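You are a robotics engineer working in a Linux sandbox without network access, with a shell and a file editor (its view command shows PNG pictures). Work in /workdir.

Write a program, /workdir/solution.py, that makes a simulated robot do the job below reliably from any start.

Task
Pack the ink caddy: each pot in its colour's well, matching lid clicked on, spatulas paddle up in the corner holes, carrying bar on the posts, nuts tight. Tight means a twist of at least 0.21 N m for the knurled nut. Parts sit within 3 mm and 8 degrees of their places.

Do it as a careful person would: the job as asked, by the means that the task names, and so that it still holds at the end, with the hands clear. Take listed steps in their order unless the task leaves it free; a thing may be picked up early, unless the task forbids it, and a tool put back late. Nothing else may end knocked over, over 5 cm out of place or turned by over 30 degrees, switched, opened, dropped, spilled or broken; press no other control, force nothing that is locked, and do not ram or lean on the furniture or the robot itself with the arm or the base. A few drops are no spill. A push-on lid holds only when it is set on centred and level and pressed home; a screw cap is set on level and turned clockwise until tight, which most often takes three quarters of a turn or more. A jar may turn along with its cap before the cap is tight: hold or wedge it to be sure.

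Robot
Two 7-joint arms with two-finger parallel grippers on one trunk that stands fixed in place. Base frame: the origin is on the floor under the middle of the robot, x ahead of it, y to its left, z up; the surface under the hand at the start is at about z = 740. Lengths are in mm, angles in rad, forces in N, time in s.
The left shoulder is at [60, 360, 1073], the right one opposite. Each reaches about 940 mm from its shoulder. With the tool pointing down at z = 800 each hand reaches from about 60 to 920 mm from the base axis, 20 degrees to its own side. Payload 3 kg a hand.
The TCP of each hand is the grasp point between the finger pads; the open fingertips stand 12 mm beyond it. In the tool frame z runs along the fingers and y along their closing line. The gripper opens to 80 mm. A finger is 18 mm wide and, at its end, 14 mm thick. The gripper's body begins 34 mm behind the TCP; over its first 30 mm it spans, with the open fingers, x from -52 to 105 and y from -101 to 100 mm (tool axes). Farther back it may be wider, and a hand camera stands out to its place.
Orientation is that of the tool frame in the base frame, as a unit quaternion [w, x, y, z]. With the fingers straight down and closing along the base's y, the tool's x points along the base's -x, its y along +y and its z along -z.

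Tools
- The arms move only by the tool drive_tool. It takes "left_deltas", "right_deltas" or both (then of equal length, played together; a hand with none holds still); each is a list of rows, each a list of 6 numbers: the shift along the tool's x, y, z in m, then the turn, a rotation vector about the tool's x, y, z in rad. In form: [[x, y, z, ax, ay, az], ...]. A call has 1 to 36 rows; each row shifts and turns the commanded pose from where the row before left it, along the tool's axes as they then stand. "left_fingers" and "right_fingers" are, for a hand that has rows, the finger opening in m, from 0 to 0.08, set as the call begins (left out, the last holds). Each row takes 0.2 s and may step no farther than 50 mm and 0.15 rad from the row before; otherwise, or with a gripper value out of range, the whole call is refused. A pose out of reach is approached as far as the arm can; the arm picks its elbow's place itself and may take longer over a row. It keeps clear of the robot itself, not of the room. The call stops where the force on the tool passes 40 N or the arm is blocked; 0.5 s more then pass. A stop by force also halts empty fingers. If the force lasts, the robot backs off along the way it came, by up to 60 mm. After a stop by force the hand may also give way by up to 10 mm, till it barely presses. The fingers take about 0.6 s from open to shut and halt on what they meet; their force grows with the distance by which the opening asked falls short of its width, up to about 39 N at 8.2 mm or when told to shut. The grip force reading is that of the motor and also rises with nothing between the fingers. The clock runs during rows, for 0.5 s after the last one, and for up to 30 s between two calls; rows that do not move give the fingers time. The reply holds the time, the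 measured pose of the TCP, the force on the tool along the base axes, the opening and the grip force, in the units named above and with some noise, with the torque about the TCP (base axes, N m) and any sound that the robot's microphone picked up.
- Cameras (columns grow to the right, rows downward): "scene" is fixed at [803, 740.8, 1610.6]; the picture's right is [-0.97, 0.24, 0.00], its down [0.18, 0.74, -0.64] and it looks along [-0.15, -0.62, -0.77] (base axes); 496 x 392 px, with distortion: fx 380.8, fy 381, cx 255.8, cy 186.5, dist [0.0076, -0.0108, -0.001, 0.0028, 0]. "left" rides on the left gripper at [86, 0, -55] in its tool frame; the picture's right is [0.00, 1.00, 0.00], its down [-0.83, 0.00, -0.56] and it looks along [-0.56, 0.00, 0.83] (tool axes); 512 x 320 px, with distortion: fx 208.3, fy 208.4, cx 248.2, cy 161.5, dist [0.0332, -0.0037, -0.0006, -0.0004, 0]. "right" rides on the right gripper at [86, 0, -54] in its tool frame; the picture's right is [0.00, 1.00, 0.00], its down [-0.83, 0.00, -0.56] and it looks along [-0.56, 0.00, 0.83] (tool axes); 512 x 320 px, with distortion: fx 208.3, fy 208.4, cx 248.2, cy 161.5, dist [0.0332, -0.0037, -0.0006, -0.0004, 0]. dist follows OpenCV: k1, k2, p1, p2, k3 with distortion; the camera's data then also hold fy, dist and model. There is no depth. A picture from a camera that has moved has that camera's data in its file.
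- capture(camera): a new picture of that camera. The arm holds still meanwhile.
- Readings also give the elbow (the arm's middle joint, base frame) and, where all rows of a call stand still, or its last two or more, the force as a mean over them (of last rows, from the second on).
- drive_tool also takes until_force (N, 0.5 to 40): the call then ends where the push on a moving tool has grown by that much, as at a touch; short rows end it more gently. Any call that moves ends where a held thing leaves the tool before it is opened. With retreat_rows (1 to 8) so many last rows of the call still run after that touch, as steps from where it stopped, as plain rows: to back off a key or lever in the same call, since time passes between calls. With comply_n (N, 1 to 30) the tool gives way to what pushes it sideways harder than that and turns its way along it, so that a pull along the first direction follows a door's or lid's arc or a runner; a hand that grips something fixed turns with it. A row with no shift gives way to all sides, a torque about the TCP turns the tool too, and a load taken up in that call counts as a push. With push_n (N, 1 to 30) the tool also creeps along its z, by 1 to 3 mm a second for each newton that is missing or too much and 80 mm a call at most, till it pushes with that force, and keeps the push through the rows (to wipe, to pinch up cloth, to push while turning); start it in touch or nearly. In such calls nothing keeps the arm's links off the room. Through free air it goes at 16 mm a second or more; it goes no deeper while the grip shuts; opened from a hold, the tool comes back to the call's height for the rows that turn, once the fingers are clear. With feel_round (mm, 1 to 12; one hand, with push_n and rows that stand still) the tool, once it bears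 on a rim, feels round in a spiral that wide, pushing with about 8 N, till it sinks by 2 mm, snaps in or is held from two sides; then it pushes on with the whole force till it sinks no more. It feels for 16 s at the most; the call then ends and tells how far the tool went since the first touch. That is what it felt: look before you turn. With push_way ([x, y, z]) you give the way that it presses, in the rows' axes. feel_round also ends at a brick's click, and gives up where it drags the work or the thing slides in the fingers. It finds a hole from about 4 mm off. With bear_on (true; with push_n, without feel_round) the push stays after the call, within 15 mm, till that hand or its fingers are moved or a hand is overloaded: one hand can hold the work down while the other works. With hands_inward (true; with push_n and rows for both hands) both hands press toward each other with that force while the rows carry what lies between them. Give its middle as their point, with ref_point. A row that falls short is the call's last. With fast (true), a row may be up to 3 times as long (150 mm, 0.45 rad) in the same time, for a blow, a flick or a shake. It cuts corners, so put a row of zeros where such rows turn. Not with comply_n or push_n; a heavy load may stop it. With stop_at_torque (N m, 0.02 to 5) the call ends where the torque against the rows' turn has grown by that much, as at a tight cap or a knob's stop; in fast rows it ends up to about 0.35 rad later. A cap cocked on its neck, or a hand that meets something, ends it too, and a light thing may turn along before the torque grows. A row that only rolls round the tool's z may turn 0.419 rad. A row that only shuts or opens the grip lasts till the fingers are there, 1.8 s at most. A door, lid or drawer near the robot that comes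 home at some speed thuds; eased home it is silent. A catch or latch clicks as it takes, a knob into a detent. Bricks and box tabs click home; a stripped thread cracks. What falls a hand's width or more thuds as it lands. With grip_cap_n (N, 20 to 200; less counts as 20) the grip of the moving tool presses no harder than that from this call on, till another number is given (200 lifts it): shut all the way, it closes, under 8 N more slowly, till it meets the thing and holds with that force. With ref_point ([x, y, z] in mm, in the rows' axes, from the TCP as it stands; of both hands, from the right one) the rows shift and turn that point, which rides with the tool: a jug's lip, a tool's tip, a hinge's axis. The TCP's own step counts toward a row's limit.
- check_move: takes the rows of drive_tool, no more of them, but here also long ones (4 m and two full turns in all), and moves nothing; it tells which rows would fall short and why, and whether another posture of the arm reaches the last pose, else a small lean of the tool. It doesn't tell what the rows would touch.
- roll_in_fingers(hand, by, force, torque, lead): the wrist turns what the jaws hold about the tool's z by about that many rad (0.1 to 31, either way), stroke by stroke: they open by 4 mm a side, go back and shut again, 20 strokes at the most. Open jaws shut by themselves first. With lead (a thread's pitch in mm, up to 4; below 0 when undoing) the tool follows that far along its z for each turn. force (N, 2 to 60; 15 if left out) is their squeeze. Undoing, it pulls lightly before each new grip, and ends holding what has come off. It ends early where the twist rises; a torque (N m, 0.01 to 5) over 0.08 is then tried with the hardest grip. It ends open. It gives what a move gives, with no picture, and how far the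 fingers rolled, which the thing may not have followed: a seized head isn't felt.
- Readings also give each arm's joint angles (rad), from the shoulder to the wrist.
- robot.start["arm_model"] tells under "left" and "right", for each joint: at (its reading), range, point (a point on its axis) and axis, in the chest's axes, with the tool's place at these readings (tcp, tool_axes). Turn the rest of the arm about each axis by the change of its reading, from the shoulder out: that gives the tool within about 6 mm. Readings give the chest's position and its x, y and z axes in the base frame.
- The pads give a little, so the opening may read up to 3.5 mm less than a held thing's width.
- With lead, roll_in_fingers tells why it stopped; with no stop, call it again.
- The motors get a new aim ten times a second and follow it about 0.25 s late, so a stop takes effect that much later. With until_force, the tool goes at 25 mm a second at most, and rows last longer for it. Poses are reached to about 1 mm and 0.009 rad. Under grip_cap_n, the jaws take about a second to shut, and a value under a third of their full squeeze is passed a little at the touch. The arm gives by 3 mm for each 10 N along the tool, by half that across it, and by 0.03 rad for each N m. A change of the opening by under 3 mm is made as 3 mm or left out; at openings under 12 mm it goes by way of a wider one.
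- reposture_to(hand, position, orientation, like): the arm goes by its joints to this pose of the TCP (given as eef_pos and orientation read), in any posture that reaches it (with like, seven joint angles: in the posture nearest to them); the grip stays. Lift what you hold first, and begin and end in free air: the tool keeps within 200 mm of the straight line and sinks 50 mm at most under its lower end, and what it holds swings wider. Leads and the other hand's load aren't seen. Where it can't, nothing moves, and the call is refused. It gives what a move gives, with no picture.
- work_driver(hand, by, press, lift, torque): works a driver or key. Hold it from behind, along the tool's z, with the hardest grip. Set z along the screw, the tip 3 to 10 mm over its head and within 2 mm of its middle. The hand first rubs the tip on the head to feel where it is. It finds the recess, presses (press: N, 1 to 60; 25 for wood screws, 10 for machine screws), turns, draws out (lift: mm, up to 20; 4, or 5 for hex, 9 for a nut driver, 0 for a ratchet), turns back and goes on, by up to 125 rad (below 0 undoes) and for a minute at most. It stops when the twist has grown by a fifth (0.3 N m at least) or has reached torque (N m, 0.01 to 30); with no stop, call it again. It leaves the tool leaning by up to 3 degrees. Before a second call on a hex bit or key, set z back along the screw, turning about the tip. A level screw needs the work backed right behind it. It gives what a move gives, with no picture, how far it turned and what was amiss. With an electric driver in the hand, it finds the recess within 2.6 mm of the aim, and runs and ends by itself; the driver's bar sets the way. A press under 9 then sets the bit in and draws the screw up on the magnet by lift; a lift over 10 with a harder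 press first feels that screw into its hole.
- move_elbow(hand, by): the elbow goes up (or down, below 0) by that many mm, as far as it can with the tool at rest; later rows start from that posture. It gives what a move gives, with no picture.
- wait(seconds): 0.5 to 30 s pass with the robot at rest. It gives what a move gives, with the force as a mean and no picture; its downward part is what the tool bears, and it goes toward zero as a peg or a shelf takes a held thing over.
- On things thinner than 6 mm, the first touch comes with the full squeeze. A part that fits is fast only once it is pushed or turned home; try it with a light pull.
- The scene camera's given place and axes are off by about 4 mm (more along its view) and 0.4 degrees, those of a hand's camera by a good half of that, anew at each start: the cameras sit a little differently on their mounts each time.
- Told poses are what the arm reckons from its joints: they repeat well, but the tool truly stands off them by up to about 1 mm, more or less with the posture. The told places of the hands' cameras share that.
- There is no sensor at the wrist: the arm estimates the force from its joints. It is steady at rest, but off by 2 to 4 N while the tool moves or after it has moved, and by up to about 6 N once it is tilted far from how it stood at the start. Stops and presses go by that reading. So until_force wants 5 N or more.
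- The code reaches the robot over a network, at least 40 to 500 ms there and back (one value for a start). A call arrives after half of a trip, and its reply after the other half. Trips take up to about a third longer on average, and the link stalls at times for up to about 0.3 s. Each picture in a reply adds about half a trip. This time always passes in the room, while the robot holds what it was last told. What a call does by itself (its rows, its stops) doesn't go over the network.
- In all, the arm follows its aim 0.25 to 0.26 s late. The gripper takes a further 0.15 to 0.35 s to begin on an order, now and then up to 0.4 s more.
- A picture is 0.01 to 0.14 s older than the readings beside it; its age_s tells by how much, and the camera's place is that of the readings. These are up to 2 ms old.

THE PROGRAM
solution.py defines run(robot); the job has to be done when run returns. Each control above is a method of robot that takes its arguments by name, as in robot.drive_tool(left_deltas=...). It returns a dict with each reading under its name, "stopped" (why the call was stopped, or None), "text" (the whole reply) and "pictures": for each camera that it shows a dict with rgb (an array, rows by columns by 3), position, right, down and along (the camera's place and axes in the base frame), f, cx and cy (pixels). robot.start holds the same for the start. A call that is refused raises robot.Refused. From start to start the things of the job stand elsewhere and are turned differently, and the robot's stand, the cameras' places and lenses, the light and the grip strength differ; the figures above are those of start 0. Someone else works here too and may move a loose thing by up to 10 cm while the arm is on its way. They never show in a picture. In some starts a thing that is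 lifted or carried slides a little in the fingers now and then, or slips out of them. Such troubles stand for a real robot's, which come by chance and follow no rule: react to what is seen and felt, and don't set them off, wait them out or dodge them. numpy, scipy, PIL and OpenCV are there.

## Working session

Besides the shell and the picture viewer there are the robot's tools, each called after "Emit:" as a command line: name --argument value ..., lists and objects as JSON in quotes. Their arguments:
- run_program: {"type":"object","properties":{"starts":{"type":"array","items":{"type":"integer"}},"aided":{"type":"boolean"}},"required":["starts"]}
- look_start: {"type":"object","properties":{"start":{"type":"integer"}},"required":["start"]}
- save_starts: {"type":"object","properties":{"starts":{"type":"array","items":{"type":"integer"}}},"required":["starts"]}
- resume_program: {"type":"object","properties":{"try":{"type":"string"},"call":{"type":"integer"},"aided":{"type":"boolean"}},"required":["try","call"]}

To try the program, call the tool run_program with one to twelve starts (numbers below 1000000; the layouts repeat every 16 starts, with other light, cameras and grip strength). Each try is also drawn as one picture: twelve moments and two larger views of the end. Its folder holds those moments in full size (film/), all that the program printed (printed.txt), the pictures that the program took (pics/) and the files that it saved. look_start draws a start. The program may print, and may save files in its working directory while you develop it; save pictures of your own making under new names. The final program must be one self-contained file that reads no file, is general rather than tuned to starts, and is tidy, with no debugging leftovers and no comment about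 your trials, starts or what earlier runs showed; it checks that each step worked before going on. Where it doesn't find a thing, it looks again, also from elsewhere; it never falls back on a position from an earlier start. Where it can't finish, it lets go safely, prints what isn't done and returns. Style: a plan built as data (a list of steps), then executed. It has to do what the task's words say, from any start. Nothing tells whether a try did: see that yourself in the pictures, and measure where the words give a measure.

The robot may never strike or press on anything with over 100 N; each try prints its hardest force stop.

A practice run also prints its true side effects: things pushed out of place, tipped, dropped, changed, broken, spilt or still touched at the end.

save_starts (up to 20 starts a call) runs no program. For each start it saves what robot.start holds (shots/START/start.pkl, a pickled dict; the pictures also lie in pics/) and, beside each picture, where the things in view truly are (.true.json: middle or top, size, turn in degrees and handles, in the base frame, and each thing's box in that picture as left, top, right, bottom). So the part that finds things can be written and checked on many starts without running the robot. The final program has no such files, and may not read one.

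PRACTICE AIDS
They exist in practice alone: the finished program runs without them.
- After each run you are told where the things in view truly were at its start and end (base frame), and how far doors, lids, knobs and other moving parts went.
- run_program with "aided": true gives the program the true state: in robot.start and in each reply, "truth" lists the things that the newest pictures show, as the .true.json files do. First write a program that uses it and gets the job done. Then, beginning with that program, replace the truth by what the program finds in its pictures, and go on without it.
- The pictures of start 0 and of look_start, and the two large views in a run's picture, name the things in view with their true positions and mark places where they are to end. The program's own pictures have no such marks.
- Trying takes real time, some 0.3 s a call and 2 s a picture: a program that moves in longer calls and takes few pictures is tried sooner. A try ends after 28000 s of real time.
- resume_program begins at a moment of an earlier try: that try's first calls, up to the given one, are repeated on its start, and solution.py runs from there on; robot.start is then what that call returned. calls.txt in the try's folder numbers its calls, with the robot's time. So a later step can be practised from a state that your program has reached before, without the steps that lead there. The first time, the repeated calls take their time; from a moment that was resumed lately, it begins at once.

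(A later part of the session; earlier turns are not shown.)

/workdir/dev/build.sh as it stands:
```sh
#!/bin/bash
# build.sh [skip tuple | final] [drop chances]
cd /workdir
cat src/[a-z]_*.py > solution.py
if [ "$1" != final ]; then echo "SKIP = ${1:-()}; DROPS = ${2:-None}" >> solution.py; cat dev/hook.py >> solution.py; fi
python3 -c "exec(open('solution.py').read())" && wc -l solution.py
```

```bash
cd /workdir && sed -n 331,620p src/d_job.py; cat dev/hook.py; cat dev/f.sh dev/tr.sh; dev/build.sh final; ls runs
```

```text
        arm.shut()
        if not self.holds():
            thing.lose()
            raise Trouble(f"the fingers missed the {thing}")
        self.held, self.grip = thing, self.grip_from(arm.tool, thing, grasp.way)
        thing.packed = False
        thing.haunts.append(thing.pose)

    def carry(self, goal):
        """Takes the held thing to the goal, low and round what stands in the way."""
        arm, terrain = self.arm, Terrain(self.bench, self.held)
        line = np.array([arm.tool[:2, 3], goal[:2, 3]])
        if self.held.kind is not BARS:
            line = terrain.route(*line, arm.shoulder)
        lengths = np.append(0, np.cumsum(norm(np.diff(line, axis=0), axis=1)))
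        turn = 2 * norm(turn_of(inverse(arm.tool) @ arm.between(arm.tool, goal, [0.5])[0]))
        fractions = np.linspace(0, 1, 2 + int(max(lengths[-1] / 25, turn / 0.11)))
        path = arm.between(arm.tool, goal, fractions)
        for tool, fraction in zip(path, fractions):
            tool[:3, 3] = *(np.interp(fraction * lengths[-1], lengths, axis) for axis in line.T), 0
        load = np.vstack([apply(self.grip, self.held.shape.edges[:, 0]), hand_points(self.width)])
        heights = HEADROOM - terrain.gaps(np.array([apply(tool, load) for tool in path]))
        heights[-1] = max(heights[-1], goal[2, 3])
        heights[0] = max(heights[0], arm.tool[2, 3])
        rows_off = np.abs(np.subtract.outer(*[range(len(path))] * 2))
        heights = (heights - 30 * (rows_off - 1).clip(0)).max(axis=1)
        path = [raised(tool, height) for tool, height in zip(path, heights)]
        arm.move(path[0], step=30)
        arm.expect_no(arm.follow(path[1:]))
        arm.move(goal, step=10, until_force=12)

    def aim(self, place, turn):
        """Looks and corrects until the held thing hangs right over its place."""
        arm, thing = self.arm, self.held
        for _ in range(4):
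            view = arm.look()
            self.measure_grip(view)
            thing.pose = arm.tool @ self.grip
            if place.on and not self.bench.measure_caddy(view):
                raise Trouble("the caddy is not where it was")
            cost, turn = self.placing(arm, thing, self.grip, self.width, place._replace(turns=[(0, turn)]))
            if not np.isfinite(cost):
                raise Trouble(f"the {thing} has shifted too far in the fingers")
            hover = raised(self.goal(thing, place, turn) @ inverse(self.grip), place.entry + HOVER)
            change = inverse(arm.tool) @ hover
            arm.move(hover, step=20)
            if norm(change[:3, 3]) < 5 and norm(turn_of(change)) < 0.05:
                return
        raise Trouble(f"the {thing} does not keep still in the fingers")

    def insert(self, place):
        """Carries the held thing to a place and lowers it until it bears there; returns its pose."""
        arm, thing = self.arm, self.held
        cost, turn = self.placing(arm, thing, self.grip, self.width, place)
        if not np.isfinite(cost):
            raise Trouble(f"the {thing} cannot be set down as it is held")
        thing.haunts.append(self.goal(thing, place, turn))
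        self.carry(raised(thing.haunts[-1] @ inverse(self.grip), place.entry + HOVER))
        allowed = min(place.entry / 2, 5) if place.entry else 8

        def gap():
            return (arm.tool @ self.grip)[2, 3] - goal[2, 3]

        for radius in (0, 0, 3, 5) if place.entry else (0, 0):
            self.aim(place, turn)
            goal, hover = self.goal(thing, place, turn), arm.tool
            touched = arm.lower(place.entry + HOVER + 8, step=3)
            if radius and gap() > allowed:
                arm.feel_round(radius)
            if not self.holds():
                raise Trouble(f"the {thing} has slipped out of the fingers")
            if place.entry and abs(gap()) > 1.5:
                self.measure_grip(arm.look())
            if touched and gap() < allowed:
                return goal
            arm.move(raised(arm.tool, hover[2, 3] - arm.tool[2, 3]), step=20)
        raise Trouble(f"the {thing} does not go into its place")

    def let_go(self, frame):
        thing, self.held = self.held, None
        thing.pose = frame
        self.arm.drive(opening=max(loose(self.width), self.arm.opening))
        self.arm.move(backed(self.arm.tool, DRAW), backed(self.arm.tool, LOOK_HEIGHT), within=15, step=25)

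    def confirm(self, thing, place):
        """Looks whether a thing that was let go stands as it should."""
        bench, view = self.bench, self.arm.look()
        thing.packed = place.on is not None
        if thing.packed:
            bench.measure_caddy(view)
        goal = thing.pose
        guesses = [goal]
        if not thing.packed and tilt_of(goal) < 65 * DEG:
            guesses = [upright(*place.frame[:3, 3], yaw_of(goal))]
        found = bench.measure(thing, guesses, [view], 2.5 if thing.packed else 12.5)
        if found.support < (0.7 if thing.packed else 1) * thing.kind.sure:
            thing.lose()
            raise Trouble(f"the {thing} is not where it was let go")
        thing.pose = found.pose
        if thing.packed and (norm(found.pose[:3, 3] - goal[:3, 3]) > 3 or tilt_of(found.pose) > 8 * DEG):
            thing.packed = False
            raise Trouble(f"the {thing} does not sit right")

    def set_down(self, place):
        thing = self.held
        self.let_go(self.insert(place))
        self.confirm(thing, place)

    def fetch(self, thing, place):
        """Gets a thing into a hand that can take it to the place, or to a free one if that is None.

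        Where no grasp serves, it is first set down elsewhere. Returns the place.
        """
        for _ in range(6):
            self.hunt()
            choice = self.choose(thing, [place] if place else []) or self.choose(thing, self.free_places(thing))
            if not choice:
                raise Trouble(f"the {thing} cannot be gripped where it is")
            grasp, target = self.approach(thing, choice[0]), choice[1]
            if grasp:
                self.pick(thing, grasp)
                if place is None or target is place:
                    return target
                self.set_down(target)
        raise Trouble(f"the {thing} cannot be fetched")

    def recover(self):
        """After trouble: frees the hand, setting down what it holds, and lifts it clear."""
        arm, thing = self.arm, self.held
        arm.drive()
        if thing and self.holds():
            thing.pose = arm.tool @ self.grip
            places = [place for place in self.free_places(thing)
                      if np.isfinite(self.placing(arm, thing, self.grip, self.width, place)[0])]
            for place in places[:3]:
                with suppress(Trouble):
                    if self.held and self.holds():
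                        return self.set_down(place)
        if self.held:
            if self.holds():
                arm.lower(arm.tool[2, 3] - TABLE_Z)
            self.held, thing.pose = None, arm.tool @ self.grip
            thing.lose()
        arm.drive(opening=max(arm.opening, self.width) + 5)
        arm.rise(TRAVEL_Z)

    # ------------------------------------------------------------ the steps

    def lay_aside(self, bar, _):
        """Moves the bar away from the caddy while the hand can still get at it."""
        self.hunt()
        if self.bench.caddy.distance(apply(bar.pose, BAR.edges[:, 0])).min() < 90:
            self.seat(bar, None)

    def seat(self, thing, place):
        self.set_down(self.fetch(thing, place))

    def click_on(self, lid, place):
        """Sets a lid on its pot and presses it home with the shut fingers."""
        self.fetch(lid, place)
        arm = self.arm
        arm.clicked = False
        self.set_down(place)
        tips = apply(arm.tool, hand_points(0))
        tip = tips[tips[:, 2] < tips[:, 2].min() + 0.5].mean(axis=0)
        above = pose(apply(lid.pose, (0, 0, 19)) - tip) @ arm.tool
        for force in (30, 34):
            if not arm.clicked:
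                arm.shut()
                arm.move(raised(above, 20), above)
                arm.lower(35, force, step=2)
                arm.drive(raised(arm.tool, 50), step=25)
        if not arm.clicked:
            lid.packed = False
            raise Trouble(f"the {lid} does not click on")

    def spin(self, seated, by, **options):
        """Rolls a nut on its stud; as the hand drifts in that, it is then centred anew."""
        arm = self.arm
        turned, stop = arm.roll(by, lead=np.copysign(NUT_PITCH, by), **options)
        if arm.opening > self.width + 5:
            arm.move(tool_pose(seated[:3, 3] + 19 * UP, heading(arm.tool)), step=10)
        return turned, stop

    def screw_on(self, nut, place):
        """Sets a nut on its stud and turns it down until it is tight."""
        self.fetch(nut, place)
        seated = raised(self.insert(place), NUT_SEAT - place.frame[2, 3])
        total, stop = 0, ""
        for _ in range(14):
            if not stop:
                turned, stop = self.spin(seated, 2 * np.pi, force=15, torque=0.3)
                total += turned
        if "nothing" in stop:
            raise Trouble("the nut has come off its stud")
        if "torque" not in stop or total * NUT_PITCH / (2 * np.pi) < 5:
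            for _ in range(10):
                self.spin(seated, -2 * np.pi, force=30, torque=0.5)
                if self.holds():
                    raise Trouble("the nut does not run down its stud")
            self.let_go(seated)
            raise Impasse("a nut is stuck on its stud")
        self.spin(seated, 0.8, force=60, torque=0.4)
        self.let_go(seated)
        try:
            self.confirm(nut, place)
        except Trouble as trouble:
            raise Impasse(trouble) from None

    def plan(self):
        """The job as a list of steps."""
        bench, caddy = self.bench, self.bench.caddy
        bar = bench.all_of(BARS)[0]
        pairs = sorted(zip(bench.all_of(POTS), bench.all_of(LIDS)),
                       key=lambda pair: apply(caddy.pose, (*self.wells[pair[0].colour], 0))[1])

        def socket(at, foot, mouth, turns=ANY_WAY, coaxial=False):
            return Place(caddy, pose((*at, foot)), mouth - foot, turns, coaxial)

        def paired(kind, seats):
            things, spots = bench.all_of(kind), apply(caddy.pose, [(*seat, 0) for seat in seats])
            ways = [[0 if thing.pose is None else norm(thing.pose[:3, 3] - spot) ** 2 for thing in things]
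                    for spot in spots]
            order = sorted(zip(*linear_sum_assignment(ways)), key=lambda pair: spots[pair[0], 1])
            return [(things[j], seats[i]) for i, j in order]

        return [
            Step(0, self.lay_aside, bar, None),
            *[Step(1, self.seat, pot, socket(self.wells[pot.colour], FLOOR, DECK)) for pot, _ in pairs],
            *[Step(2, self.click_on, lid, Place(pot, pose(LID_SEAT * UP), 8, ANY_WAY)) for pot, lid in pairs[::-1]],
            *[Step(3, self.seat, spatula, socket(hole, FLOOR, DECK, LENGTHWISE_FIRST))
              for spatula, hole in paired(SPATULAS, HOLES)],
            Step(4, self.seat, bar, socket((0, 0), SHOULDER, STUD_TIP, LENGTHWISE)),
            *[Step(5, self.screw_on, nut, socket(post, STUD_TIP - 3, STUD_TIP, coaxial=True))
              for nut, post in paired(NUTS, POSTS)[::-1]],
        ]

    def attempt(self, step):
        """Tries a step twice; returns the trouble if it fails both times."""
        for _ in range(2):
            try:
                return step.action(step.thing, step.place)
            except Trouble as error:
                trouble = error
                self.recover()
                self.follow_caddy()
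        return trouble

    def execute(self, steps):
        """Does the steps stage by stage, coming back to those that failed."""
        for stage in sorted({step.stage for step in steps}):
            pending = [step for step in steps if step.stage == stage]
            for _ in range(3):
                troubles = [self.attempt(step) for step in pending]
                pending = [step for step, trouble in zip(pending, troubles) if trouble]
            if pending and pending[0].place:
                raise next(filter(None, troubles))


def run(robot):
    packer = Packer(robot)
    try:
        packer.survey()
        packer.execute(packer.plan())
    except (Trouble, Impasse, robot.Refused) as trouble:
        print("Giving up:", trouble)
        with suppress(robot.Refused):
            packer.recover()
    packer.arm.rise(TRAVEL_Z + 80)
    undone = [str(thing) for thing in packer.bench.things if not thing.packed]
    print("Not done: " + ", ".join(undone) if undone else "The caddy is packed.")


# ======== development hooks
import pickle as _pickle, time as _time, traceback as _tb
np.set_printoptions(precision=1, suppress=True, linewidth=220)
_trace = []; REPLAY = False; _armed = [False, 0]; _cases = []; _dropped = set()
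def _say(*a):
    _trace.append(' '.join(str(x) for x in a))
def _P(f):
    if f is None: return 'None'
    return f"[{f[0,3]:.1f} {f[1,3]:.1f} {f[2,3]:.1f} y{yaw_of(f)/DEG:.1f} t{tilt_of(f)/DEG:.1f}]"
class _Tap:
    def __init__(s, robot):
        s.robot = robot; s.start = robot.start; s.Refused = robot.Refused; s.log = [('start', {}, robot.start)]; s.t = robot.start['t']; s.t0 = _time.time()
    def __getattr__(s, name):
        def call(**kw):
            if name == 'drive_tool' and _armed[0] and 'until_force' not in kw: _armed[0] -= 1; go = not _armed[0]
            else: go = False
            if go:
                _armed[0] = 0; h = 'left' if 'left_deltas' in kw else 'right'; rows = kw[h + '_deltas']; k = _rng.randint(min(1, len(rows) - 1), max(2, len(rows) - 1))
                if k: r = call(**{h + '_deltas': rows[:k]})
                if k and r['stopped']: return r
                r = call(**{h + '_deltas': (rows[k:k + 3] + [[0.] * 6])[:3], h + '_fingers': (_armed[1] + 4) / 1000})
                _say('!! INDUCED DROP'); return {**r, 'stopped': 'the held thing left the tool', 'text': 'the held thing left the tool'}
            r = getattr(s.robot, name)(**kw); s.log.append((name, kw, r))
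            if name != 'capture' and name != 'check_move':
                s.t = r['t']; h = kw.get('hand') or ('left' if 'left_deltas' in kw else 'right')
                extra = [l for l in r['text'].split('\n') if not l.startswith(('stops so far', 'left_', 'right_', 't:', 'chest', 'truth', 'left joints', 'right joints'))]
                opts = ' '.join(f"{k.split('_')[-1]}={v:.3g}" for k, v in kw.items() if 'deltas' not in k and k not in ('hand', 'push_way', 'position', 'orientation', 'like'))
                w, x, y, z = r[h + '_orientation']; T = pose(r[h + '_eef_pos'], Rotation.from_quat([x, y, z, w]).as_rotvec()) @ FINGERS_DOWN
                _say(f"    #{len(s.log)-1} t{r['t']:.0f} {h[0]} n{len(kw.get(h+'_deltas', []))} {_P(T)} F{r[h+'_contact_force']} o{r[h+'_opening']} {opts} {' '.join(extra).replace('; the commanded pose now lies on the row' + chr(39) + 's line, as far along as the tool got', '')[:260]}")
            else:
                _say(f"    #{len(s.log)-1} {name} {kw.get('camera', '')}")
            return r
        return call
def _wrap(cls, name, before=None, after=None):
    f = getattr(cls, name)
    def g(self, *a, **k):
        if before: _say(before(self, *a, **k))
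        r = f(self, *a, **k)
        if after: _say(after(self, r, *a, **k))
        return r
    setattr(cls, name, g)
_fit = fit; _fits = []
def fit(*a, **k):
    r = _fit(*a, **k); _fits.append(r); del _fits[:-5]; return r
def _init(self, *a):
    Exception.__init__(self, *a); _say('!! TROUBLE', *a)
Trouble.__init__ = _init
for _n in ('lay_aside', 'seat', 'click_on', 'screw_on'):
    _wrap(Packer, _n, before=lambda s, t, p, n=_n: f"== {n} {t} {_P(t.pose)}")
_wrap(Packer, 'hunt', before=lambda s: f"  hunt {[str(t) for t in s.bench.missing()]}", after=lambda s, r: f"  hunted {[str(t) for t in s.bench.missing()]}")
_wrap(Bench, 'trace_caddy', after=lambda s, r, v: f'!! TRACED {r} {_P(s.caddy.pose)}')
_wrap(Packer, 'recover', before=lambda s: "  recover")
_wrap(Packer, 'survey', after=lambda s, r: f"caddy {_P(s.bench.caddy.pose)} board {_P(s.bench.board.pose)} " + ' '.join(f"{t} {_P(t.pose)}" for t in s.bench.things))
_wrap(Packer, 'pick', before=lambda s, t, g: f"  pick {t} {g.arm.side} cost {g.cost:.1f} {g.way[0].middle} {g.way[1:]} {_P(g.tool @ FINGERS_DOWN)}")
_wrap(Packer, 'set_down', before=lambda s, p: f"  set_down {_P(p.frame)}")
_wrap(Packer, 'insert', after=lambda s, r, p: f"  inserted d{(s.arm.tool @ s.grip)[:3,3] - r[:3,3]}")
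_wrap(Packer, 'confirm', after=lambda s, r, t, p: f"  confirmed")
_mg = Packer.measure_grip
def _measure_grip(s, v):
    g = s.grip
    try: _mg(s, v)
    finally:
        d = s.grip @ inverse(g); _say(f"  grip {s.held} d{d[:3,3]} r{turn_of(d)/DEG} foot{s.grip[:3,3]} s", *[f"{f.support:.2f}" for f in _fits[-4:]], _fits[-1].count)
Packer.measure_grip = _measure_grip
_wrap(Bench, 'measure_caddy', after=lambda s, r, v: f"  caddy {r} {_P(_fits[-1].pose)} s{_fits[-1].support:.2f} n{_fits[-1].count}")
_ms = Bench.measure
def _measure(s, t, guesses, views, span=5.0):
    r = _ms(s, t, guesses, views, span)
    if t.pose is not None: _say(f"  measure {t} {_P(r.pose)} d{r.pose[:3,3] - guesses[0][:3,3]} s{r.support:.2f} n{r.count}")
    elif r.support > 0.7 * t.kind.sure: _say(f"  spot {t.kind.name} {_P(r.pose)} s{r.support:.2f} n{r.count}")
    return r
Bench.measure = _measure
_wrap(Thing, 'lose', before=lambda t: f"!! LOST {t} {_P(t.pose)}")
_look = Arm.look
def _look2(s):
    v = _look(s); v.i = len(_tap.log) - 1; return v
Arm.look = _look2
_rum = Bench.rummage
def _rummage(b, t, views, at):
    r = _rum(b, t, views, at); m = middle_of(t.shape, r[0].pose)
    if not _cases or _cases[-1]['call'] != views[0].i:
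        _cases.append(dict(call=views[0].i, at=at, views=[v.i for v in views], things=[(t.pose, t.packed, list(t.haunts) or None) for t in b.things], caddy=b.caddy.pose, board=b.board.pose, fixtures=[(len(f.shape.edges), f.pose) for f in b.fixtures]))
    _say(f"  rummage {t} #{views[0].i} at {at[:2]} mid {m} t{tilt_of(r[0].pose)/DEG:.0f}", *[f"{f.support:.2f}" for f in r[:3]], '| other', *[f"{f.support:.2f}" for f in r if norm(middle_of(t.shape, f.pose) - m) > 15][:1]); return r
Bench.rummage = _rummage
_ref = Bench.refine; _refs = []
def _refine(*a):
    _refs.append(_ref(*a)); return _refs[-1]
Bench.refine = _refine
_wrap(Packer, 'pin_down', before=lambda s, t, f: _refs.clear() or '  pin_down', after=lambda s, r, t, f: f"  pinned {t} {_P(t.pose)} " + ' '.join(f"{x.support:.2f}/t{tilt_of(x.pose)/DEG:.0f}" for x in _refs))
Impasse.__init__ = _init
if DROPS:
    _carry = Packer.carry
    def _carry2(s, goal):
        if id(s.held) not in _dropped and _rng.rand() < DROPS.get(s.held.kind.name, 0):
            _dropped.add(id(s.held)); _armed[:] = 1 + (_rng.rand() < .88), s.width
        _carry(s, goal)
    Packer.carry = _carry2
    def _execute(s, steps):
        for step in steps:
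            if step.thing in s.bench.things and (not step.place or step.place.on in s.bench.things + [s.bench.caddy]):
                try:
                    if s.attempt(step) and s.attempt(step): _say('!! FAILED', step.thing); print('failed', step.thing)
                except Impasse as e:
                    print(e); s.recover()
                    for t in s.bench.missing(): s.bench.things.remove(t)
    Packer.execute = _execute
if SKIP:
    _plan = Packer.plan
    Packer.plan = lambda s: [x for x in _plan(s) if x.stage not in SKIP]
_run = run
def run(robot):
    global _tap, _rng
    _tap = _Tap(robot); _rng = np.random.RandomState(int(robot.start['pictures']['scene']['rgb'].sum()) % 100000)
    try:
        _run(_tap)
    except Exception:
        _say(_tb.format_exc()); print(_tb.format_exc()[-500:])
    finally:
        print('real', round(_time.time() - _tap.t0), 'cpu', round(_time.process_time()), 'troubles', sum(l.startswith('!!') for l in _trace))
        if not REPLAY:
            open('trace.txt', 'w').write('\n'.join(_trace) + '\n')
            slim = [(n, kw, {**r, 'pictures': {c: {k: v for k, v in p.items() if k != 'rgb'} for c, p in r.get('pictures', {}).items()}}) for n, kw, r in _tap.log]
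            _pickle.dump(_cases, open('cases.pkl', 'wb')); _pickle.dump(slim, open('log.pkl', 'wb'))
#!/bin/bash
sed -n "$2p" runs/$1/trace.txt | sed 's/^ *//; s/stopped in row \([0-9]*\) ([a-z]* hand): the force on the tool changed by as much as was asked/TOUCH\1/; s/\[ */[/g; s/  */ /g' | cut -c1-${3:-230}
#!/bin/bash
# tr.sh run... : troubles with their step
for r in "$@"; do echo "=== $r"; grep -n '^!!\|^==' runs/$r/trace.txt | cut -c1-100 | awk '/!!/{if(p!="")print p; p=""; print; next}{p=$0}' | head -${N:-40}; done
1672 solution.py
002_start1
003_start0
004_start6
005_start6
006_start6
007_start6
008_start10
008_start14
008_start6
008_start9
009_start2
009_start3
009_start6
009_start8
010_start17
010_start2
010_start20
010_start25
010_start30
010_start6
011_start100
011_start101
011_start102
011_start103
011_start104
011_start105
011_start106
011_start107
011_start108
011_start109
011_start110
011_start2
012_start111
012_start112
012_start113
012_start114
012_start115
012_start116
012_start117
012_start118
012_start119
012_start120
013_start104
014_start121
014_start122
014_start123
014_start124
014_start125
014_start126
014_start127
014_start128
014_start129
014_start130
```

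```bash
cd /workdir && sed -i 's/| cut -c1/| sed "s\/hardest press of.*\/\/" | cut -c1/' dev/f.sh && dev/f.sh 014_start121 1237,1330 200
```

```text
!! TROUBLE the left arm was stopped: the held thing left the tool
recover
#734 t1575 l n1 [666.1 -40.3 893.8 y-78.7 t0.2] F[0.4, -0.7, 1.2] o33.1 
!! LOST nut [666.1 -40.5 879.3 y-78.8 t0.4]
#735 t1576 l n1 [666.1 -40.3 893.8 y-78.7 t0.2] F[0.5, -0.9, 1.0] o38.2 fingers=0.0381 
#736 t1577 l n1 [666.1 -40.3 911.6 y-78.8 t0.2] F[1.2, -1.3, 0.2] o38.2 
#737 t1578 l n1 [666.2 -40.3 912.6 y-78.7 t0.2] F[1.1, -1.0, 0.0] o38.2 
#738 t1580 l n8 [592.5 98.0 974.7 y-26.6 t6.0] F[0.4, -0.3, 0.9] o80.0 fingers=0.08 
#739 capture left
caddy True [591.6 97.2 751.7 y32.9 t0.0] s0.72 n207
== screw_on nut None
hunt ['nut']
#740 t1583 l n12 [398.0 559.4 1050.0 y30.1 t0.0] F[0.1, -0.5, 1.8] o80.0 
#741 t1587 r n14 [664.1 -40.1 991.7 y-26.9 t6.1] F[0.8, 0.3, 0.1] o80.0 fingers=0.08 
#742 capture right
#743 t1590 r n14 [665.5 -42.1 991.9 y72.8 t6.1] F[1.5, -0.6, 0.4] o80.0 fingers=0.08 
#744 capture right
#745 t1594 r n14 [665.2 -41.3 991.9 y172.7 t6.1] F[1.7, 0.4, 0.8] o80.0 fingers=0.08 
#746 capture right
rummage nut #742 at [666. -40.5] mid [666.6 -63.1 760.4] t2 0.72 0.71 0.52 | other 0.44
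pin_down
#747 t1598 r n1 [665.3 -41.3 991.9 y172.5 t6.1] F[1.6, 0.4, 0.6] o80.0 
#748 t1599 r n1 [665.3 -41.3 991.9 y172.5 t6.1] F[1.6, 0.4, 0.7] o80.0 
#749 t1604 r n24 [501.1 -341.5 1120.0 y-0.1 t0.3] F[0.9, 1.7, 1.4] o80.0 
#750 t1609 r n0 [499.9 -339.9 1119.8 y0.2 t0.1] F[0.0, 1.1, 0.9] o80.0 
#751 t1612 r n10 [667.1 -64.2 911.7 y-64.4 t6.1] F[1.3, -0.5, 2.7] o80.0 fingers=0.08 
#752 capture right
#753 t1615 r n13 [665.8 -64.3 911.7 y26.6 t6.1] F[2.1, 1.2, 0.1] o80.0 fingers=0.08 
#754 capture right
#755 t1618 r n14 [665.4 -63.8 911.9 y121.0 t6.2] F[2.6, -0.6, 0.2] o80.0 fingers=0.08 
#756 capture right
pinned nut [666.8 -63.0 752.0 y0.0 t0.0] 0.73/t1 0.74/t1 0.70/t5 0.73/t1
hunted []
#757 t1622 r n5 [667.3 -64.7 911.5 y119.8 t24.2] F[-0.2, 1.5, 0.2] o49.9 fingers=0.05 
#758 t1626 r n9 [665.4 -63.7 833.7 y119.7 t23.9] F[1.7, 0.8, 4.0] o49.9 force=12 
#759 capture right
measure nut [666.2 -63.6 752.0 y0.0 t0.0] d[-0.6 -0.5 -0. ] s0.80 n71
pick nut right cost 25.1 (0, 0, 10.5) (120, -24, 0) [666.2 -63.6 769.1 y120.0 t24.0]
#760 t1627 r n1 [666.1 -65.0 819.8 y120.4 t24.3] F[0.0, 0.5, 1.3] o37.8 fingers=0.038 
#761 t1630 r n13 [666.0 -64.8 793.8 y120.0 t23.9] F[1.5, -0.1, 2.9] o37.8 force=7 
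!! TROUBLE the hand met something above the nut
recover
#762 t1630 r n1 [666.0 -64.6 794.0 y120.0 t23.9] F[1.6, 0.0, 2.9] o37.8 
#763 t1632 r n1 [666.2 -64.6 794.3 y119.9 t23.6] F[1.7, 0.1, 2.4] o42.9 fingers=0.0428 
#764 t1633 r n3 [665.5 -64.8 833.6 y119.9 t23.5] F[1.9, 0.8, -1.5] o42.9 
#765 t1634 r n3 [666.3 -65.2 912.4 y119.9 t23.5] F[-0.8, 0.4, 0.6] o42.9 
#766 t1637 r n12 [591.5 95.7 976.3 y40.7 t6.1] F[0.9, 0.5, 0.8] o80.0 fingers=0.08 
#767 capture right
caddy True [591.8 98.9 751.9 y32.9 t0.0] s0.68 n215
== screw_on nut [666.2 -63.6 752.0 y0.0 t0.0]
hunt []
hunted []
#768 t1643 r n12 [665.6 -65.2 913.1 y120.3 t23.9] F[0.7, 0.6, 1.6] o49.9 fingers=0.05 
#769 t1646 r n9 [665.8 -65.5 833.5 y120.0 t23.8] F[0.2, 1.8, 1.6] o49.9 force=12 
#770 capture right
measure nut [666.5 -63.7 752.0 y0.0 t0.0] d[0.3 -0.1 -0. ] s0.80 n71
pick nut right cost 21.4 (0, 0, 10.5) (120, -24, 0) [666.5 -63.7 769.1 y120.0 t24.0]
#771 t1648 r n1 [666.1 -64.1 819.0 y120.0 t23.8] F[-0.2, 1.3, 2.4] o37.8 fingers=0.038 
#772 t1650 r n13 [666.1 -64.8 793.2 y120.1 t24.6] F[0.4, -0.1, 2.8] o37.8 force=7 
!! TROUBLE the hand met something above the nut
recover
#773 t1651 r n1 [666.1 -64.7 793.2 y120.1 t24.6] F[0.4, -0.1, 2.9] o37.8 
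#774 t1652 r n1 [666.1 -64.7 793.6 y119.9 t24.3] F[0.2, 0.3, 2.3] o42.9 fingers=0.0428 
#775 t1653 r n3 [666.0 -64.7 832.9 y120.0 t24.1] F[0.3, 1.5, -0.8] o42.9 
#776 t1654 r n3 [665.4 -64.6 912.3 y120.0 t24.1] F[0.3, 2.2, 0.7] o42.9 
#777 t1657 r n12 [591.3 97.9 976.3 y40.7 t5.7] F[0.5, 0.1, 1.1] o80.0 fingers=0.08 
#778 capture right
caddy True [592.2 98.4 751.9 y32.8 t0.0] s0.69 n230
== screw_on nut [666.5 -63.7 752.0 y0.0 t0.0]
hunt []
hunted []
#779 t1663 r n12 [665.7 -65.0 912.8 y119.8 t24.2] F[1.2, 0.3, 0.5] o49.9 fingers=0.05 
#780 t1667 r n9 [665.1 -65.2 833.8 y120.1 t23.9] F[1.7, 1.8, 1.0] o49.9 force=12 
#781 capture right
measure nut [666.7 -64.1 751.9 y0.0 t0.0] d[0.2 -0.4 -0.1] s0.78 n71
pick nut right cost 22.5 (0, 0, 10.5) (120, -24, 0) [666.7 -64.1 769.0 y120.0 t24.0]
#782 t1668 r n1 [666.8 -64.7 818.8 y120.3 t23.9] F[1.0, -0.1, 1.7] o37.8 fingers=0.038 
#783 t1670 r n12 [665.9 -64.8 793.6 y119.8 t24.0] F[-0.1, 1.1, 2.6] o37.8 force=7 
!! TROUBLE the hand met something above the nut
recover
#784 t1671 r n1 [665.9 -64.6 793.7 y119.7 t23.9] F[-0.2, 1.4, 2.6] o37.8 
#785 t1672 r n1 [665.9 -64.6 793.7 y119.7 t23.9] F[-0.1, 1.5, 2.3] o42.9 fingers=0.0428 
#786 t1673 r n3 [665.9 -65.0 834.2 y119.7 t23.9] F[0.6, 1.2, 0.6] o42.9 
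#787 t1674 r n3 [666.0 -64.9 912.5 y119.7 t23.8] F[0.2, 0.6, 0.6] o42.9 
#788 t1677 r n12 [591.1 97.3 977.1 y41.0 t6.3] F[1.5, -1.7, 1.1] o80.0 fingers=0.08 
#789 capture right
caddy True [591.4 98.5 751.8 y32.8 t0.0] s0.68 n232
!! FAILED nut
#790 t1678 r n1 [591.2 97.1 991.3 y41.0 t6.4] F[1.7, -0.2, 0.5] o80.0 
#791 t1679 r n1 [591.3 97.1 992.6 y41.0 t6.4] F[1.6, 0.3, 0.4] o80.0 
```

```bash
cd /workdir && N=80 dev/tr.sh 014_start127
```

```text
=== 014_start127
61:== seat carrying bar [782.4 58.2 760.0 y-0.3 t0.0]
75:!! TROUBLE the left arm was stopped: stopped in row 12 (left hand): the force on the tool passed 
81:!! INDUCED DROP
82:!! TROUBLE the left arm was stopped: the held thing left the tool
83:!! LOST carrying bar [553.8 -7.3 802.5 y0.6 t1.1]
97:!! TRACED True [588.8 35.3 751.8 y-21.1 t0.0]
118:== seat carrying bar [568.4 -8.1 788.0 y0.7 t90.2]
132:!! TROUBLE the left arm was stopped: stopped in row 9 (left hand): the force on the tool passed 
138:!! TROUBLE the left arm was stopped: stopped in row 3 (left hand): the force on the tool passed 
143:!! TROUBLE the left arm was stopped: stopped in row 2 (left hand): the force on the tool passed 
148:!! TROUBLE the left arm was stopped: stopped in row 2 (left hand): the force on the tool changed
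150:!! LOST carrying bar [335.4 13.1 782.7 y0.4 t58.9]
168:!! TRACED True [490.5 -33.5 752.0 y-65.3 t0.0]
187:== seat carrying bar [347.8 16.5 783.7 y38.1 t90.1]
204:!! TROUBLE the carrying bar has shifted too far in the fingers
208:!! LOST carrying bar [315.6 261.9 754.4 y-0.4 t59.9]
235:== seat blue pot [654.5 361.2 751.9 y0.0 t0.0]
255:!! TROUBLE the left arm does not reach its pose
264:!! TROUBLE the left arm does not reach its pose
280:!! TROUBLE the blue pot does not go into its place
284:!! INDUCED DROP
285:!! TROUBLE the left arm was stopped: the held thing left the tool
286:!! LOST blue pot [385.3 74.3 766.8 y39.5 t0.3]
297:== seat blue pot None
329:!! TROUBLE the left arm was stopped: stopped in row 3 (left hand): the held thing left the tool;
332:!! LOST blue pot [397.9 25.8 790.1 y48.3 t0.3]
383:== seat pink pot [530.2 370.2 751.7 y0.0 t0.0]
398:!! INDUCED DROP
399:!! TROUBLE the left arm was stopped: the held thing left the tool
402:!! LOST pink pot [436.4 341.2 766.7 y74.9 t0.3]
491:== seat black pot [579.7 289.8 752.2 y0.0 t0.0]
506:!! INDUCED DROP
507:!! TROUBLE the left arm was stopped: the held thing left the tool
510:!! LOST black pot [580.1 291.0 766.4 y-60.0 t0.1]
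618:== click_on green lid [575.2 -154.7 752.3 y0.0 t0.0]
625:!! LOST green lid [575.2 -154.7 752.3 y0.0 t0.0]
666:!! INDUCED DROP
667:!! TROUBLE the right arm was stopped: the held thing left the tool
670:!! LOST green lid [544.0 6.1 818.9 y-34.1 t0.4]
677:== click_on green lid None
695:!! TROUBLE the green lid cannot be gripped where it is
704:== click_on green lid [550.1 -30.0 795.2 y159.5 t44.1]
707:!! TROUBLE the green lid cannot be gripped where it is
716:== click_on green lid [550.1 -30.0 795.2 y159.5 t44.1]
719:!! TROUBLE the green lid cannot be gripped where it is
728:!! FAILED green lid
729:== click_on red lid [530.3 -251.4 751.7 y0.0 t0.0]
768:!! TROUBLE the red lid has shifted too far in the fingers
788:== click_on red lid [712.0 33.6 751.8 y0.0 t0.0]
826:!! TROUBLE the red lid has shifted too far in the fingers
846:== click_on red lid [714.5 27.9 751.8 y0.0 t0.0]
884:!! TROUBLE the red lid has shifted too far in the fingers
891:!! INDUCED DROP
892:!! TROUBLE the right arm was stopped: the held thing left the tool
893:!! LOST red lid [696.5 13.7 791.8 y101.5 t9.0]
1156:== seat spatula [566.6 -337.2 751.9 y-0.5 t0.0]
1170:!! INDUCED DROP
1171:!! TROUBLE the right arm was stopped: the held thing left the tool
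1174:!! LOST spatula [454.4 -252.6 765.6 y33.3 t0.2]
1181:== seat spatula None
1259:!! TROUBLE the spatula does not go into its place
1298:!! TROUBLE the spatula does not go into its place
1351:!! TRACED True [523.8 -43.1 751.8 y-47.5 t0.0]
1352:== seat spatula [651.7 -345.4 752.0 y69.7 t0.0]
1358:!! LOST spatula [651.7 -345.4 752.0 y69.7 t0.0]
1399:== seat spatula [642.2 453.9 751.9 y-1.7 t0.0]
1415:!! INDUCED DROP
1416:!! TROUBLE the left arm was stopped: the held thing left the tool
1419:!! LOST spatula [705.4 380.8 766.4 y-9.0 t0.4]
1430:== seat spatula None
1472:!! TROUBLE the spatula does not sit right
1507:== seat spatula [566.1 455.2 751.8 y-3.3 t0.1]
1514:!! LOST nut [529.0 576.8 754.6 y-154.7 t89.1]
1644:== screw_on nut [387.8 16.1 753.2 y114.8 t90.2]
1678:!! TROUBLE the hand met something above the nut
1691:== screw_on nut [388.3 15.1 753.3 y114.7 t90.4]
1707:!! INDUCED DROP
1708:!! TROUBLE the right arm was stopped: the held thing left the tool
1711:!! LOST nut [376.8 24.7 777.3 y55.7 t55.4]
1779:== screw_on nut [507.0 -41.3 752.0 y0.0 t0.0]
```

```bash
cd /workdir && cat dev/pics.py | head -30; python3 dev/pics.py 1.5 2 014_start121:739,759,770,754; grep -n "caddy \|== " runs/014_start121/trace.txt | tail -32 | cut -c1-150
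```

```text
import sys,glob,cv2,os,pickle,numpy as np
"""pics.py scale cols run:idx ... -> view/a.png (idx: python expr of call numbers)"""
sc,cols=float(sys.argv[1]),int(sys.argv[2]); ims=[]
for a in sys.argv[3:]:
    run,idx=a.split(':',1); idx=eval(idx); idx=[idx] if isinstance(idx,int) else idx
    log=pickle.load(open(f'runs/{run}/log.pkl','rb')); fs=sorted((int(os.path.basename(f).split('_')[0]),f) for f in glob.glob(f'runs/{run}/pics/*.png'))
    files=dict(zip([i for i,l in enumerate(log) if l[0]=='capture'],[f for k,f in fs if k]))
    for i in idx:
        if i in files:
            im=cv2.resize(cv2.imread(files[i]),(int(512*sc),int(320*sc)),interpolation=cv2.INTER_CUBIC if sc>1 else cv2.INTER_AREA)
            cv2.putText(im,f"{run[9:]}#{i}",(4,14),0,0.5,(0,255,255),1); ims.append(im)
while len(ims)%cols: ims.append(np.zeros_like(ims[0]))
cv2.imwrite('view/a.png',np.vstack([np.hstack(ims[i:i+cols]) for i in range(0,len(ims),cols)])); print(len(ims))
4
925:  caddy True [592.9 96.3 751.7 y32.6 t0.0] s0.71 n367
926:== seat spatula None
958:  caddy True [594.5 96.3 752.3 y32.5 t0.0] s0.64 n342
962:  caddy True [593.9 96.5 752.1 y32.5 t0.0] s0.65 n376
970:  caddy True [593.8 96.6 752.2 y32.5 t0.0] s0.64 n358
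978:  caddy True [594.1 96.5 752.2 y32.5 t0.0] s0.65 n339
987:  caddy True [593.7 96.5 752.2 y32.6 t0.0] s0.65 n356
991:  caddy True [593.7 96.4 752.1 y32.6 t0.0] s0.65 n340
1012:  caddy True [592.4 96.5 751.7 y32.7 t0.0] s0.70 n409
1013:== seat spatula None
1047:  caddy True [592.7 96.4 751.8 y32.7 t0.0] s0.73 n369
1048:== seat spatula [437.7 172.9 781.0 y36.6 t89.8]
1059:  caddy True [592.4 96.6 751.6 y32.7 t0.0] s0.73 n375
1061:== seat spatula [691.0 405.4 751.9 y1.7 t0.0]
1077:  caddy True [592.5 96.5 752.2 y32.6 t0.0] s0.73 n195
1084:  caddy True [592.2 96.6 751.9 y32.7 t0.0] s0.70 n219
1087:== seat carrying bar [361.4 70.9 740.0 y0.3 t0.1]
1104:  caddy True [592.6 96.4 751.9 y32.7 t0.0] s0.76 n92
1111:  caddy True [592.8 96.2 751.9 y32.7 t0.0] s0.74 n142
1114:== screw_on nut [520.1 -32.1 753.8 y177.4 t89.8]
1163:  caddy True [592.4 96.5 751.7 y32.7 t0.0] s0.73 n212
1164:== screw_on nut None
1196:  caddy True [592.9 96.3 751.9 y32.6 t0.0] s0.71 n178
1219:  caddy True [591.9 97.1 751.7 y32.8 t0.0] s0.68 n245
1222:== screw_on nut [465.2 -150.6 739.9 y0.0 t0.0]
1246:  caddy True [591.6 97.2 751.7 y32.9 t0.0] s0.72 n207
1247:== screw_on nut None
1285:  caddy True [591.8 98.9 751.9 y32.9 t0.0] s0.68 n215
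1286:== screw_on nut [666.2 -63.6 752.0 y0.0 t0.0]
1304:  caddy True [592.2 98.4 751.9 y32.8 t0.0] s0.69 n230
1305:== screw_on nut [666.5 -63.7 752.0 y0.0 t0.0]
1323:  caddy True [591.4 98.5 751.8 y32.8 t0.0] s0.68 n232
```

View /workdir/view/a.png

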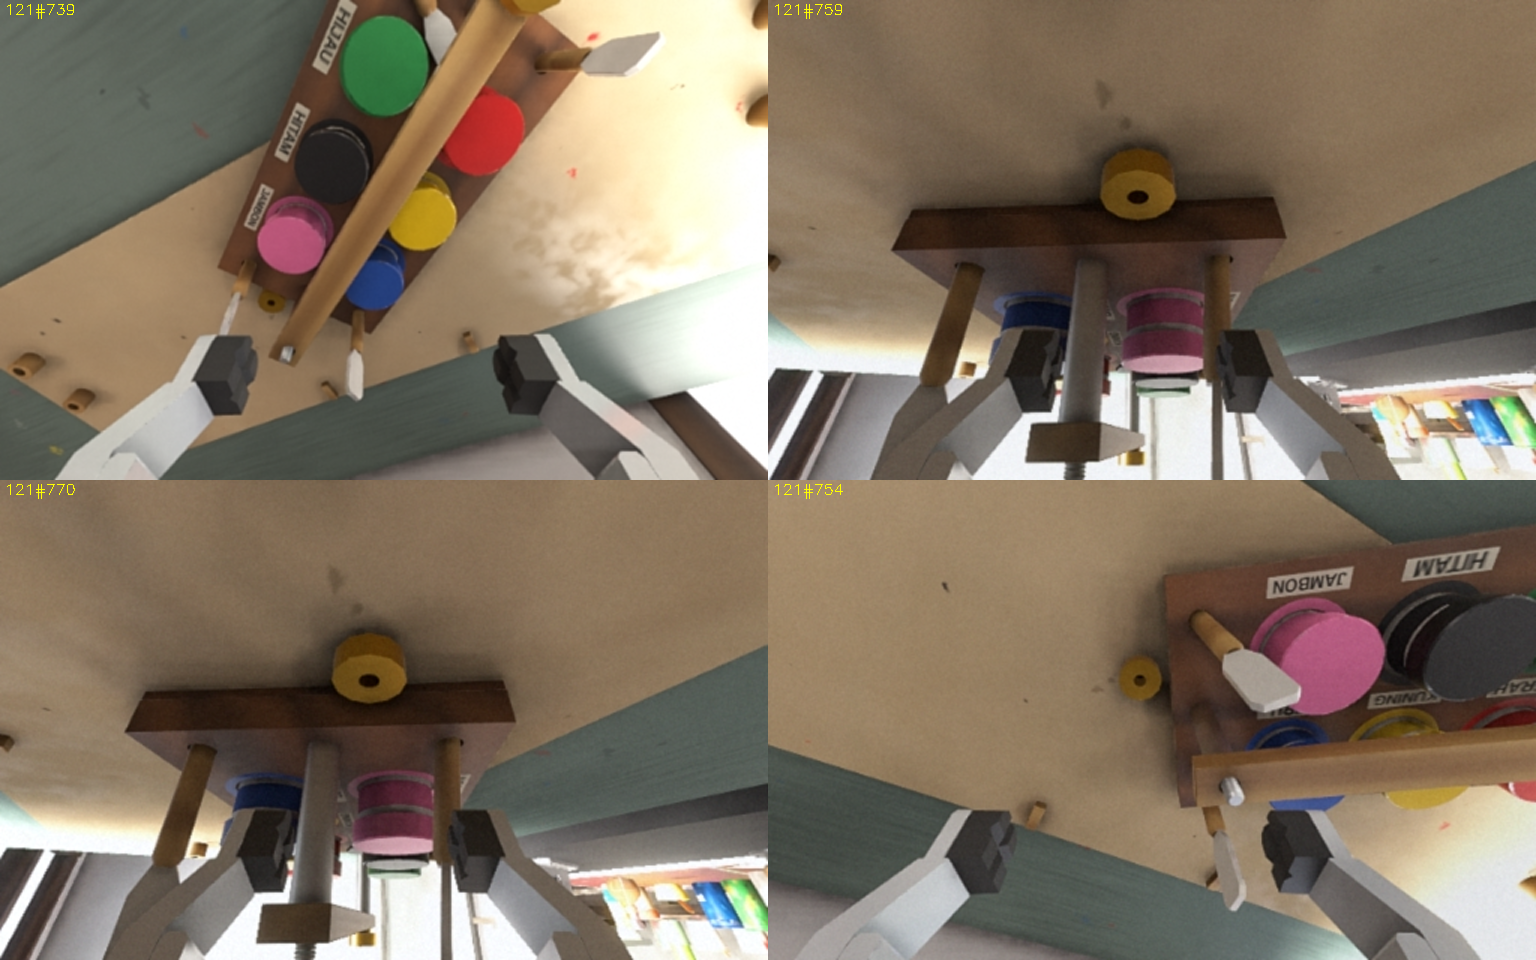

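```bash
cd /workdir && dev/f.sh 014_start121 944,1012 175
```

```text
#550 t1030 l n31 [378.8 239.5 912.5 y-160.6 t38.0] F[0.4, -1.4, 1.3] o38.2 fingers=0.038 
#551 t1034 l n11 [379.4 239.3 822.5 y-160.5 t38.0] F[1.8, -1.1, 2.4] o38.2 force=12 
#552 capture left
measure spatula [436.9 259.9 745.3 y54.7 t88.3] d[-0.2 -0. -1.7] s0.53 n121
pick spatula left cost 38.8 (0, 0, 62) (0, -52, 0) [378.7 238.8 757.4 y-160.1 t36.3]
#553 t1035 l n1 [377.6 239.4 807.1 y-160.0 t36.1] F[0.8, -0.6, 0.5] o26.1 fingers=0.026 
#554 t1038 l n13 [377.8 238.7 758.5 y-159.9 t36.1] F[0.7, -0.3, 0.8] o26.1 force=7 
#555 t1040 l n1 [377.7 238.7 758.5 y-159.9 t36.4] F[0.6, -0.6, 0.0] o10.5 n=60 fingers=0 
set_down [-62.0 136.0 6.0 y0.0 t0.0]
#556 t1041 l n3 [377.8 239.0 789.3 y-159.7 t36.4] F[1.2, -0.9, -0.6] o10.5 
#557 t1049 l n29 [455.3 178.4 853.7 y-1.8 t51.9] F[1.1, -1.0, 0.4] o10.5 
#558 t1050 l n1 [455.1 178.5 849.7 y-2.2 t51.4] F[1.2, -1.6, 0.6] o10.5 force=12 
#559 capture left
grip spatula d[8.1 0.2 -2. ] r[-0.1 -11.7 0.4] foot[39.9 0.8 53.1] s 0.49 0.57 0.56 0.61 37
caddy True [594.5 96.3 752.3 y32.5 t0.0] s0.64 n342
#560 t1051 l n3 [464.8 177.5 854.7 y-1.7 t40.3] F[0.7, -1.0, 0.3] o10.5 
#561 capture left
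grip spatula d[0.1 0.1 -0. ] r[-0. 0. 0.2] foot[40. 1. 53.] s 0.55 0.54 0.57 0.54 41
caddy True [593.9 96.5 752.1 y32.5 t0.0] s0.65 n376
#562 t1052 l n1 [465.2 178.6 853.6 y-1.7 t40.3] F[1.0, -1.0, 0.5] o10.5 
#563 t1054 l n14 [464.9 178.4 840.1 y-1.7 t40.5] F[1.2, 0.4, 1.0] o10.5 force=7 
#564 capture left
grip spatula d[0. -0.1 0. ] r[0.1 0. -0.6] foot[40. 0.5 53. ] s 0.50 0.31 0.29 0.48 26
#565 t1055 l n1 [464.8 178.1 853.5 y-1.7 t40.0] F[1.3, -0.8, -0.5] o10.5 
#566 capture left
grip spatula d[-0. 0. 0.] r[0. -0. -0.2] foot[40. 0.3 53.1] s 0.56 0.56 0.55 0.57 37
caddy True [593.8 96.6 752.2 y32.5 t0.0] s0.64 n358
#567 t1056 l n1 [464.1 178.1 854.6 y-2.0 t40.2] F[1.5, -1.9, 0.0] o10.5 
#568 t1058 l n14 [464.4 178.2 840.2 y-1.8 t40.2] F[1.0, -1.5, -0.6] o10.5 force=7 
#569 capture left
grip spatula d[0. -0. 0.] r[0. -0. -0.6] foot[40. -0.1 53.1] s 0.53 0.55 0.55 0.45 36
#570 t1059 l n1 [464.2 178.3 854.3 y-1.8 t40.1] F[1.2, -0.8, 0.1] o10.5 
#571 capture left
grip spatula d[0.1 0. 0. ] r[-0. 0. 0.] foot[40.1 -0.1 53.1] s 0.55 0.60 0.62 0.54 37
caddy True [594.1 96.5 752.2 y32.5 t0.0] s0.65 n339
#572 t1060 l n1 [464.4 178.6 854.3 y-2.9 t40.1] F[1.0, -0.6, 0.1] o10.5 
#573 t1062 l n14 [463.8 177.9 840.2 y-2.9 t40.1] F[0.5, -1.8, 0.8] o10.5 force=7 
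#574 t1080 l n1 [465.1 178.5 836.7 y-4.4 t40.4] F[2.3, -4.0, 5.9] o10.5 n=9 round=3 the left tool went since the first touch: [1.0, 0.5, -3.3] 
#575 capture left
grip spatula d[0. 0. 0.] r[0. 0. -0.3] foot[40.1 -0.3 53.1] s 0.59 0.46 0.45 0.44 30
#576 t1080 l n1 [465.6 179.7 852.9 y-3.4 t40.4] F[0.2, -1.1, 0.5] o10.5 
#577 capture left
grip spatula d[1. 0. -5.] r[0. -3. -0.] foot[38.2 -0.3 50.1] s 0.41 0.57 0.56 0.57 34
caddy True [593.7 96.5 752.2 y32.6 t0.0] s0.65 n356
#578 t1082 l n1 [467.9 177.1 851.1 y-2.9 t37.0] F[0.8, -0.5, 0.7] o10.5 
#579 capture left
grip spatula d[0. 0.1 0. ] r[-0. 0. 0.2] foot[38.2 -0.1 50.1] s 0.53 0.55 0.53 0.56 33
caddy True [593.7 96.4 752.1 y32.6 t0.0] s0.65 n340
#580 t1082 l n1 [467.9 177.4 851.1 y-2.8 t37.0] F[0.9, -1.4, 0.9] o10.5 
#581 t1085 l n14 [468.3 177.6 836.1 y-2.8 t36.9] F[0.7, -1.6, 0.9] o10.5 force=7 
#582 t1100 l n1 [468.8 177.2 824.2 y-1.9 t37.3] F[1.1, -0.8, 0.8] o10.5 n=9 round=5 the left tool went since the first touch: [0.7, -0.3, -11.9] 
#583 capture left
grip spatula d[1.1 -0. 0.3] r[0.1 21.2 -0.2] foot[54.9 -0.4 33.2] s 0.27 0.50 0.42 0.35 19
#584 t1101 l n3 [468.3 177.5 850.7 y-1.9 t37.4] F[0.9, -1.7, 0.0] o10.5 
!! TROUBLE the spatula does not go into its place
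recover
#585 t1102 l n1 [468.4 177.3 850.6 y-1.9 t37.4] F[1.3, -1.5, -0.1] o10.5 
#586 t1104 l n26 [469.5 177.2 823.7 y-1.9 t37.3] F[0.7, -0.6, 0.2] o10.5 force=7 
!! LOST spatula [446.4 177.5 764.3 y-146.4 t21.0]
#587 t1105 l n1 [468.4 177.7 823.5 y-1.9 t37.3] F[0.8, -0.8, 0.8] o17.6 fingers=0.017 
#588 t1106 l n3 [467.9 177.7 863.8 y-1.9 t37.3] F[0.7, -1.0, 0.4] o17.6 
#589 t1107 l n1 [468.3 177.5 912.4 y-1.9 t37.3] F[1.7, -1.0, 0.7] o17.6 
#590 t1108 l n3 [468.2 177.3 952.5 y-1.9 t37.5] F[0.7, -1.2, 0.6] o17.6 
#591 t1109 l n1 [467.9 177.4 970.9 y-1.9 t37.5] F[0.2, -1.4, 0.1] o17.6 
#592 t1111 l n6 [499.9 339.7 1119.7 y-0.2 t0.1] F[0.6, -0.9, 1.2] o17.6 
#593 t1116 l n0 [499.7 339.7 1120.6 y0.1 t0.3] F[-0.3, -0.6, 0.9] o17.6 
#594 t1118 l n8 [593.0 96.8 973.7 y-26.4 t6.3] F[0.9, -0.8, 0.3] o80.0 fingers=0.08 
#595 capture left
caddy True [592.4 96.5 751.7 y32.7 t0.0] s0.70 n409
```

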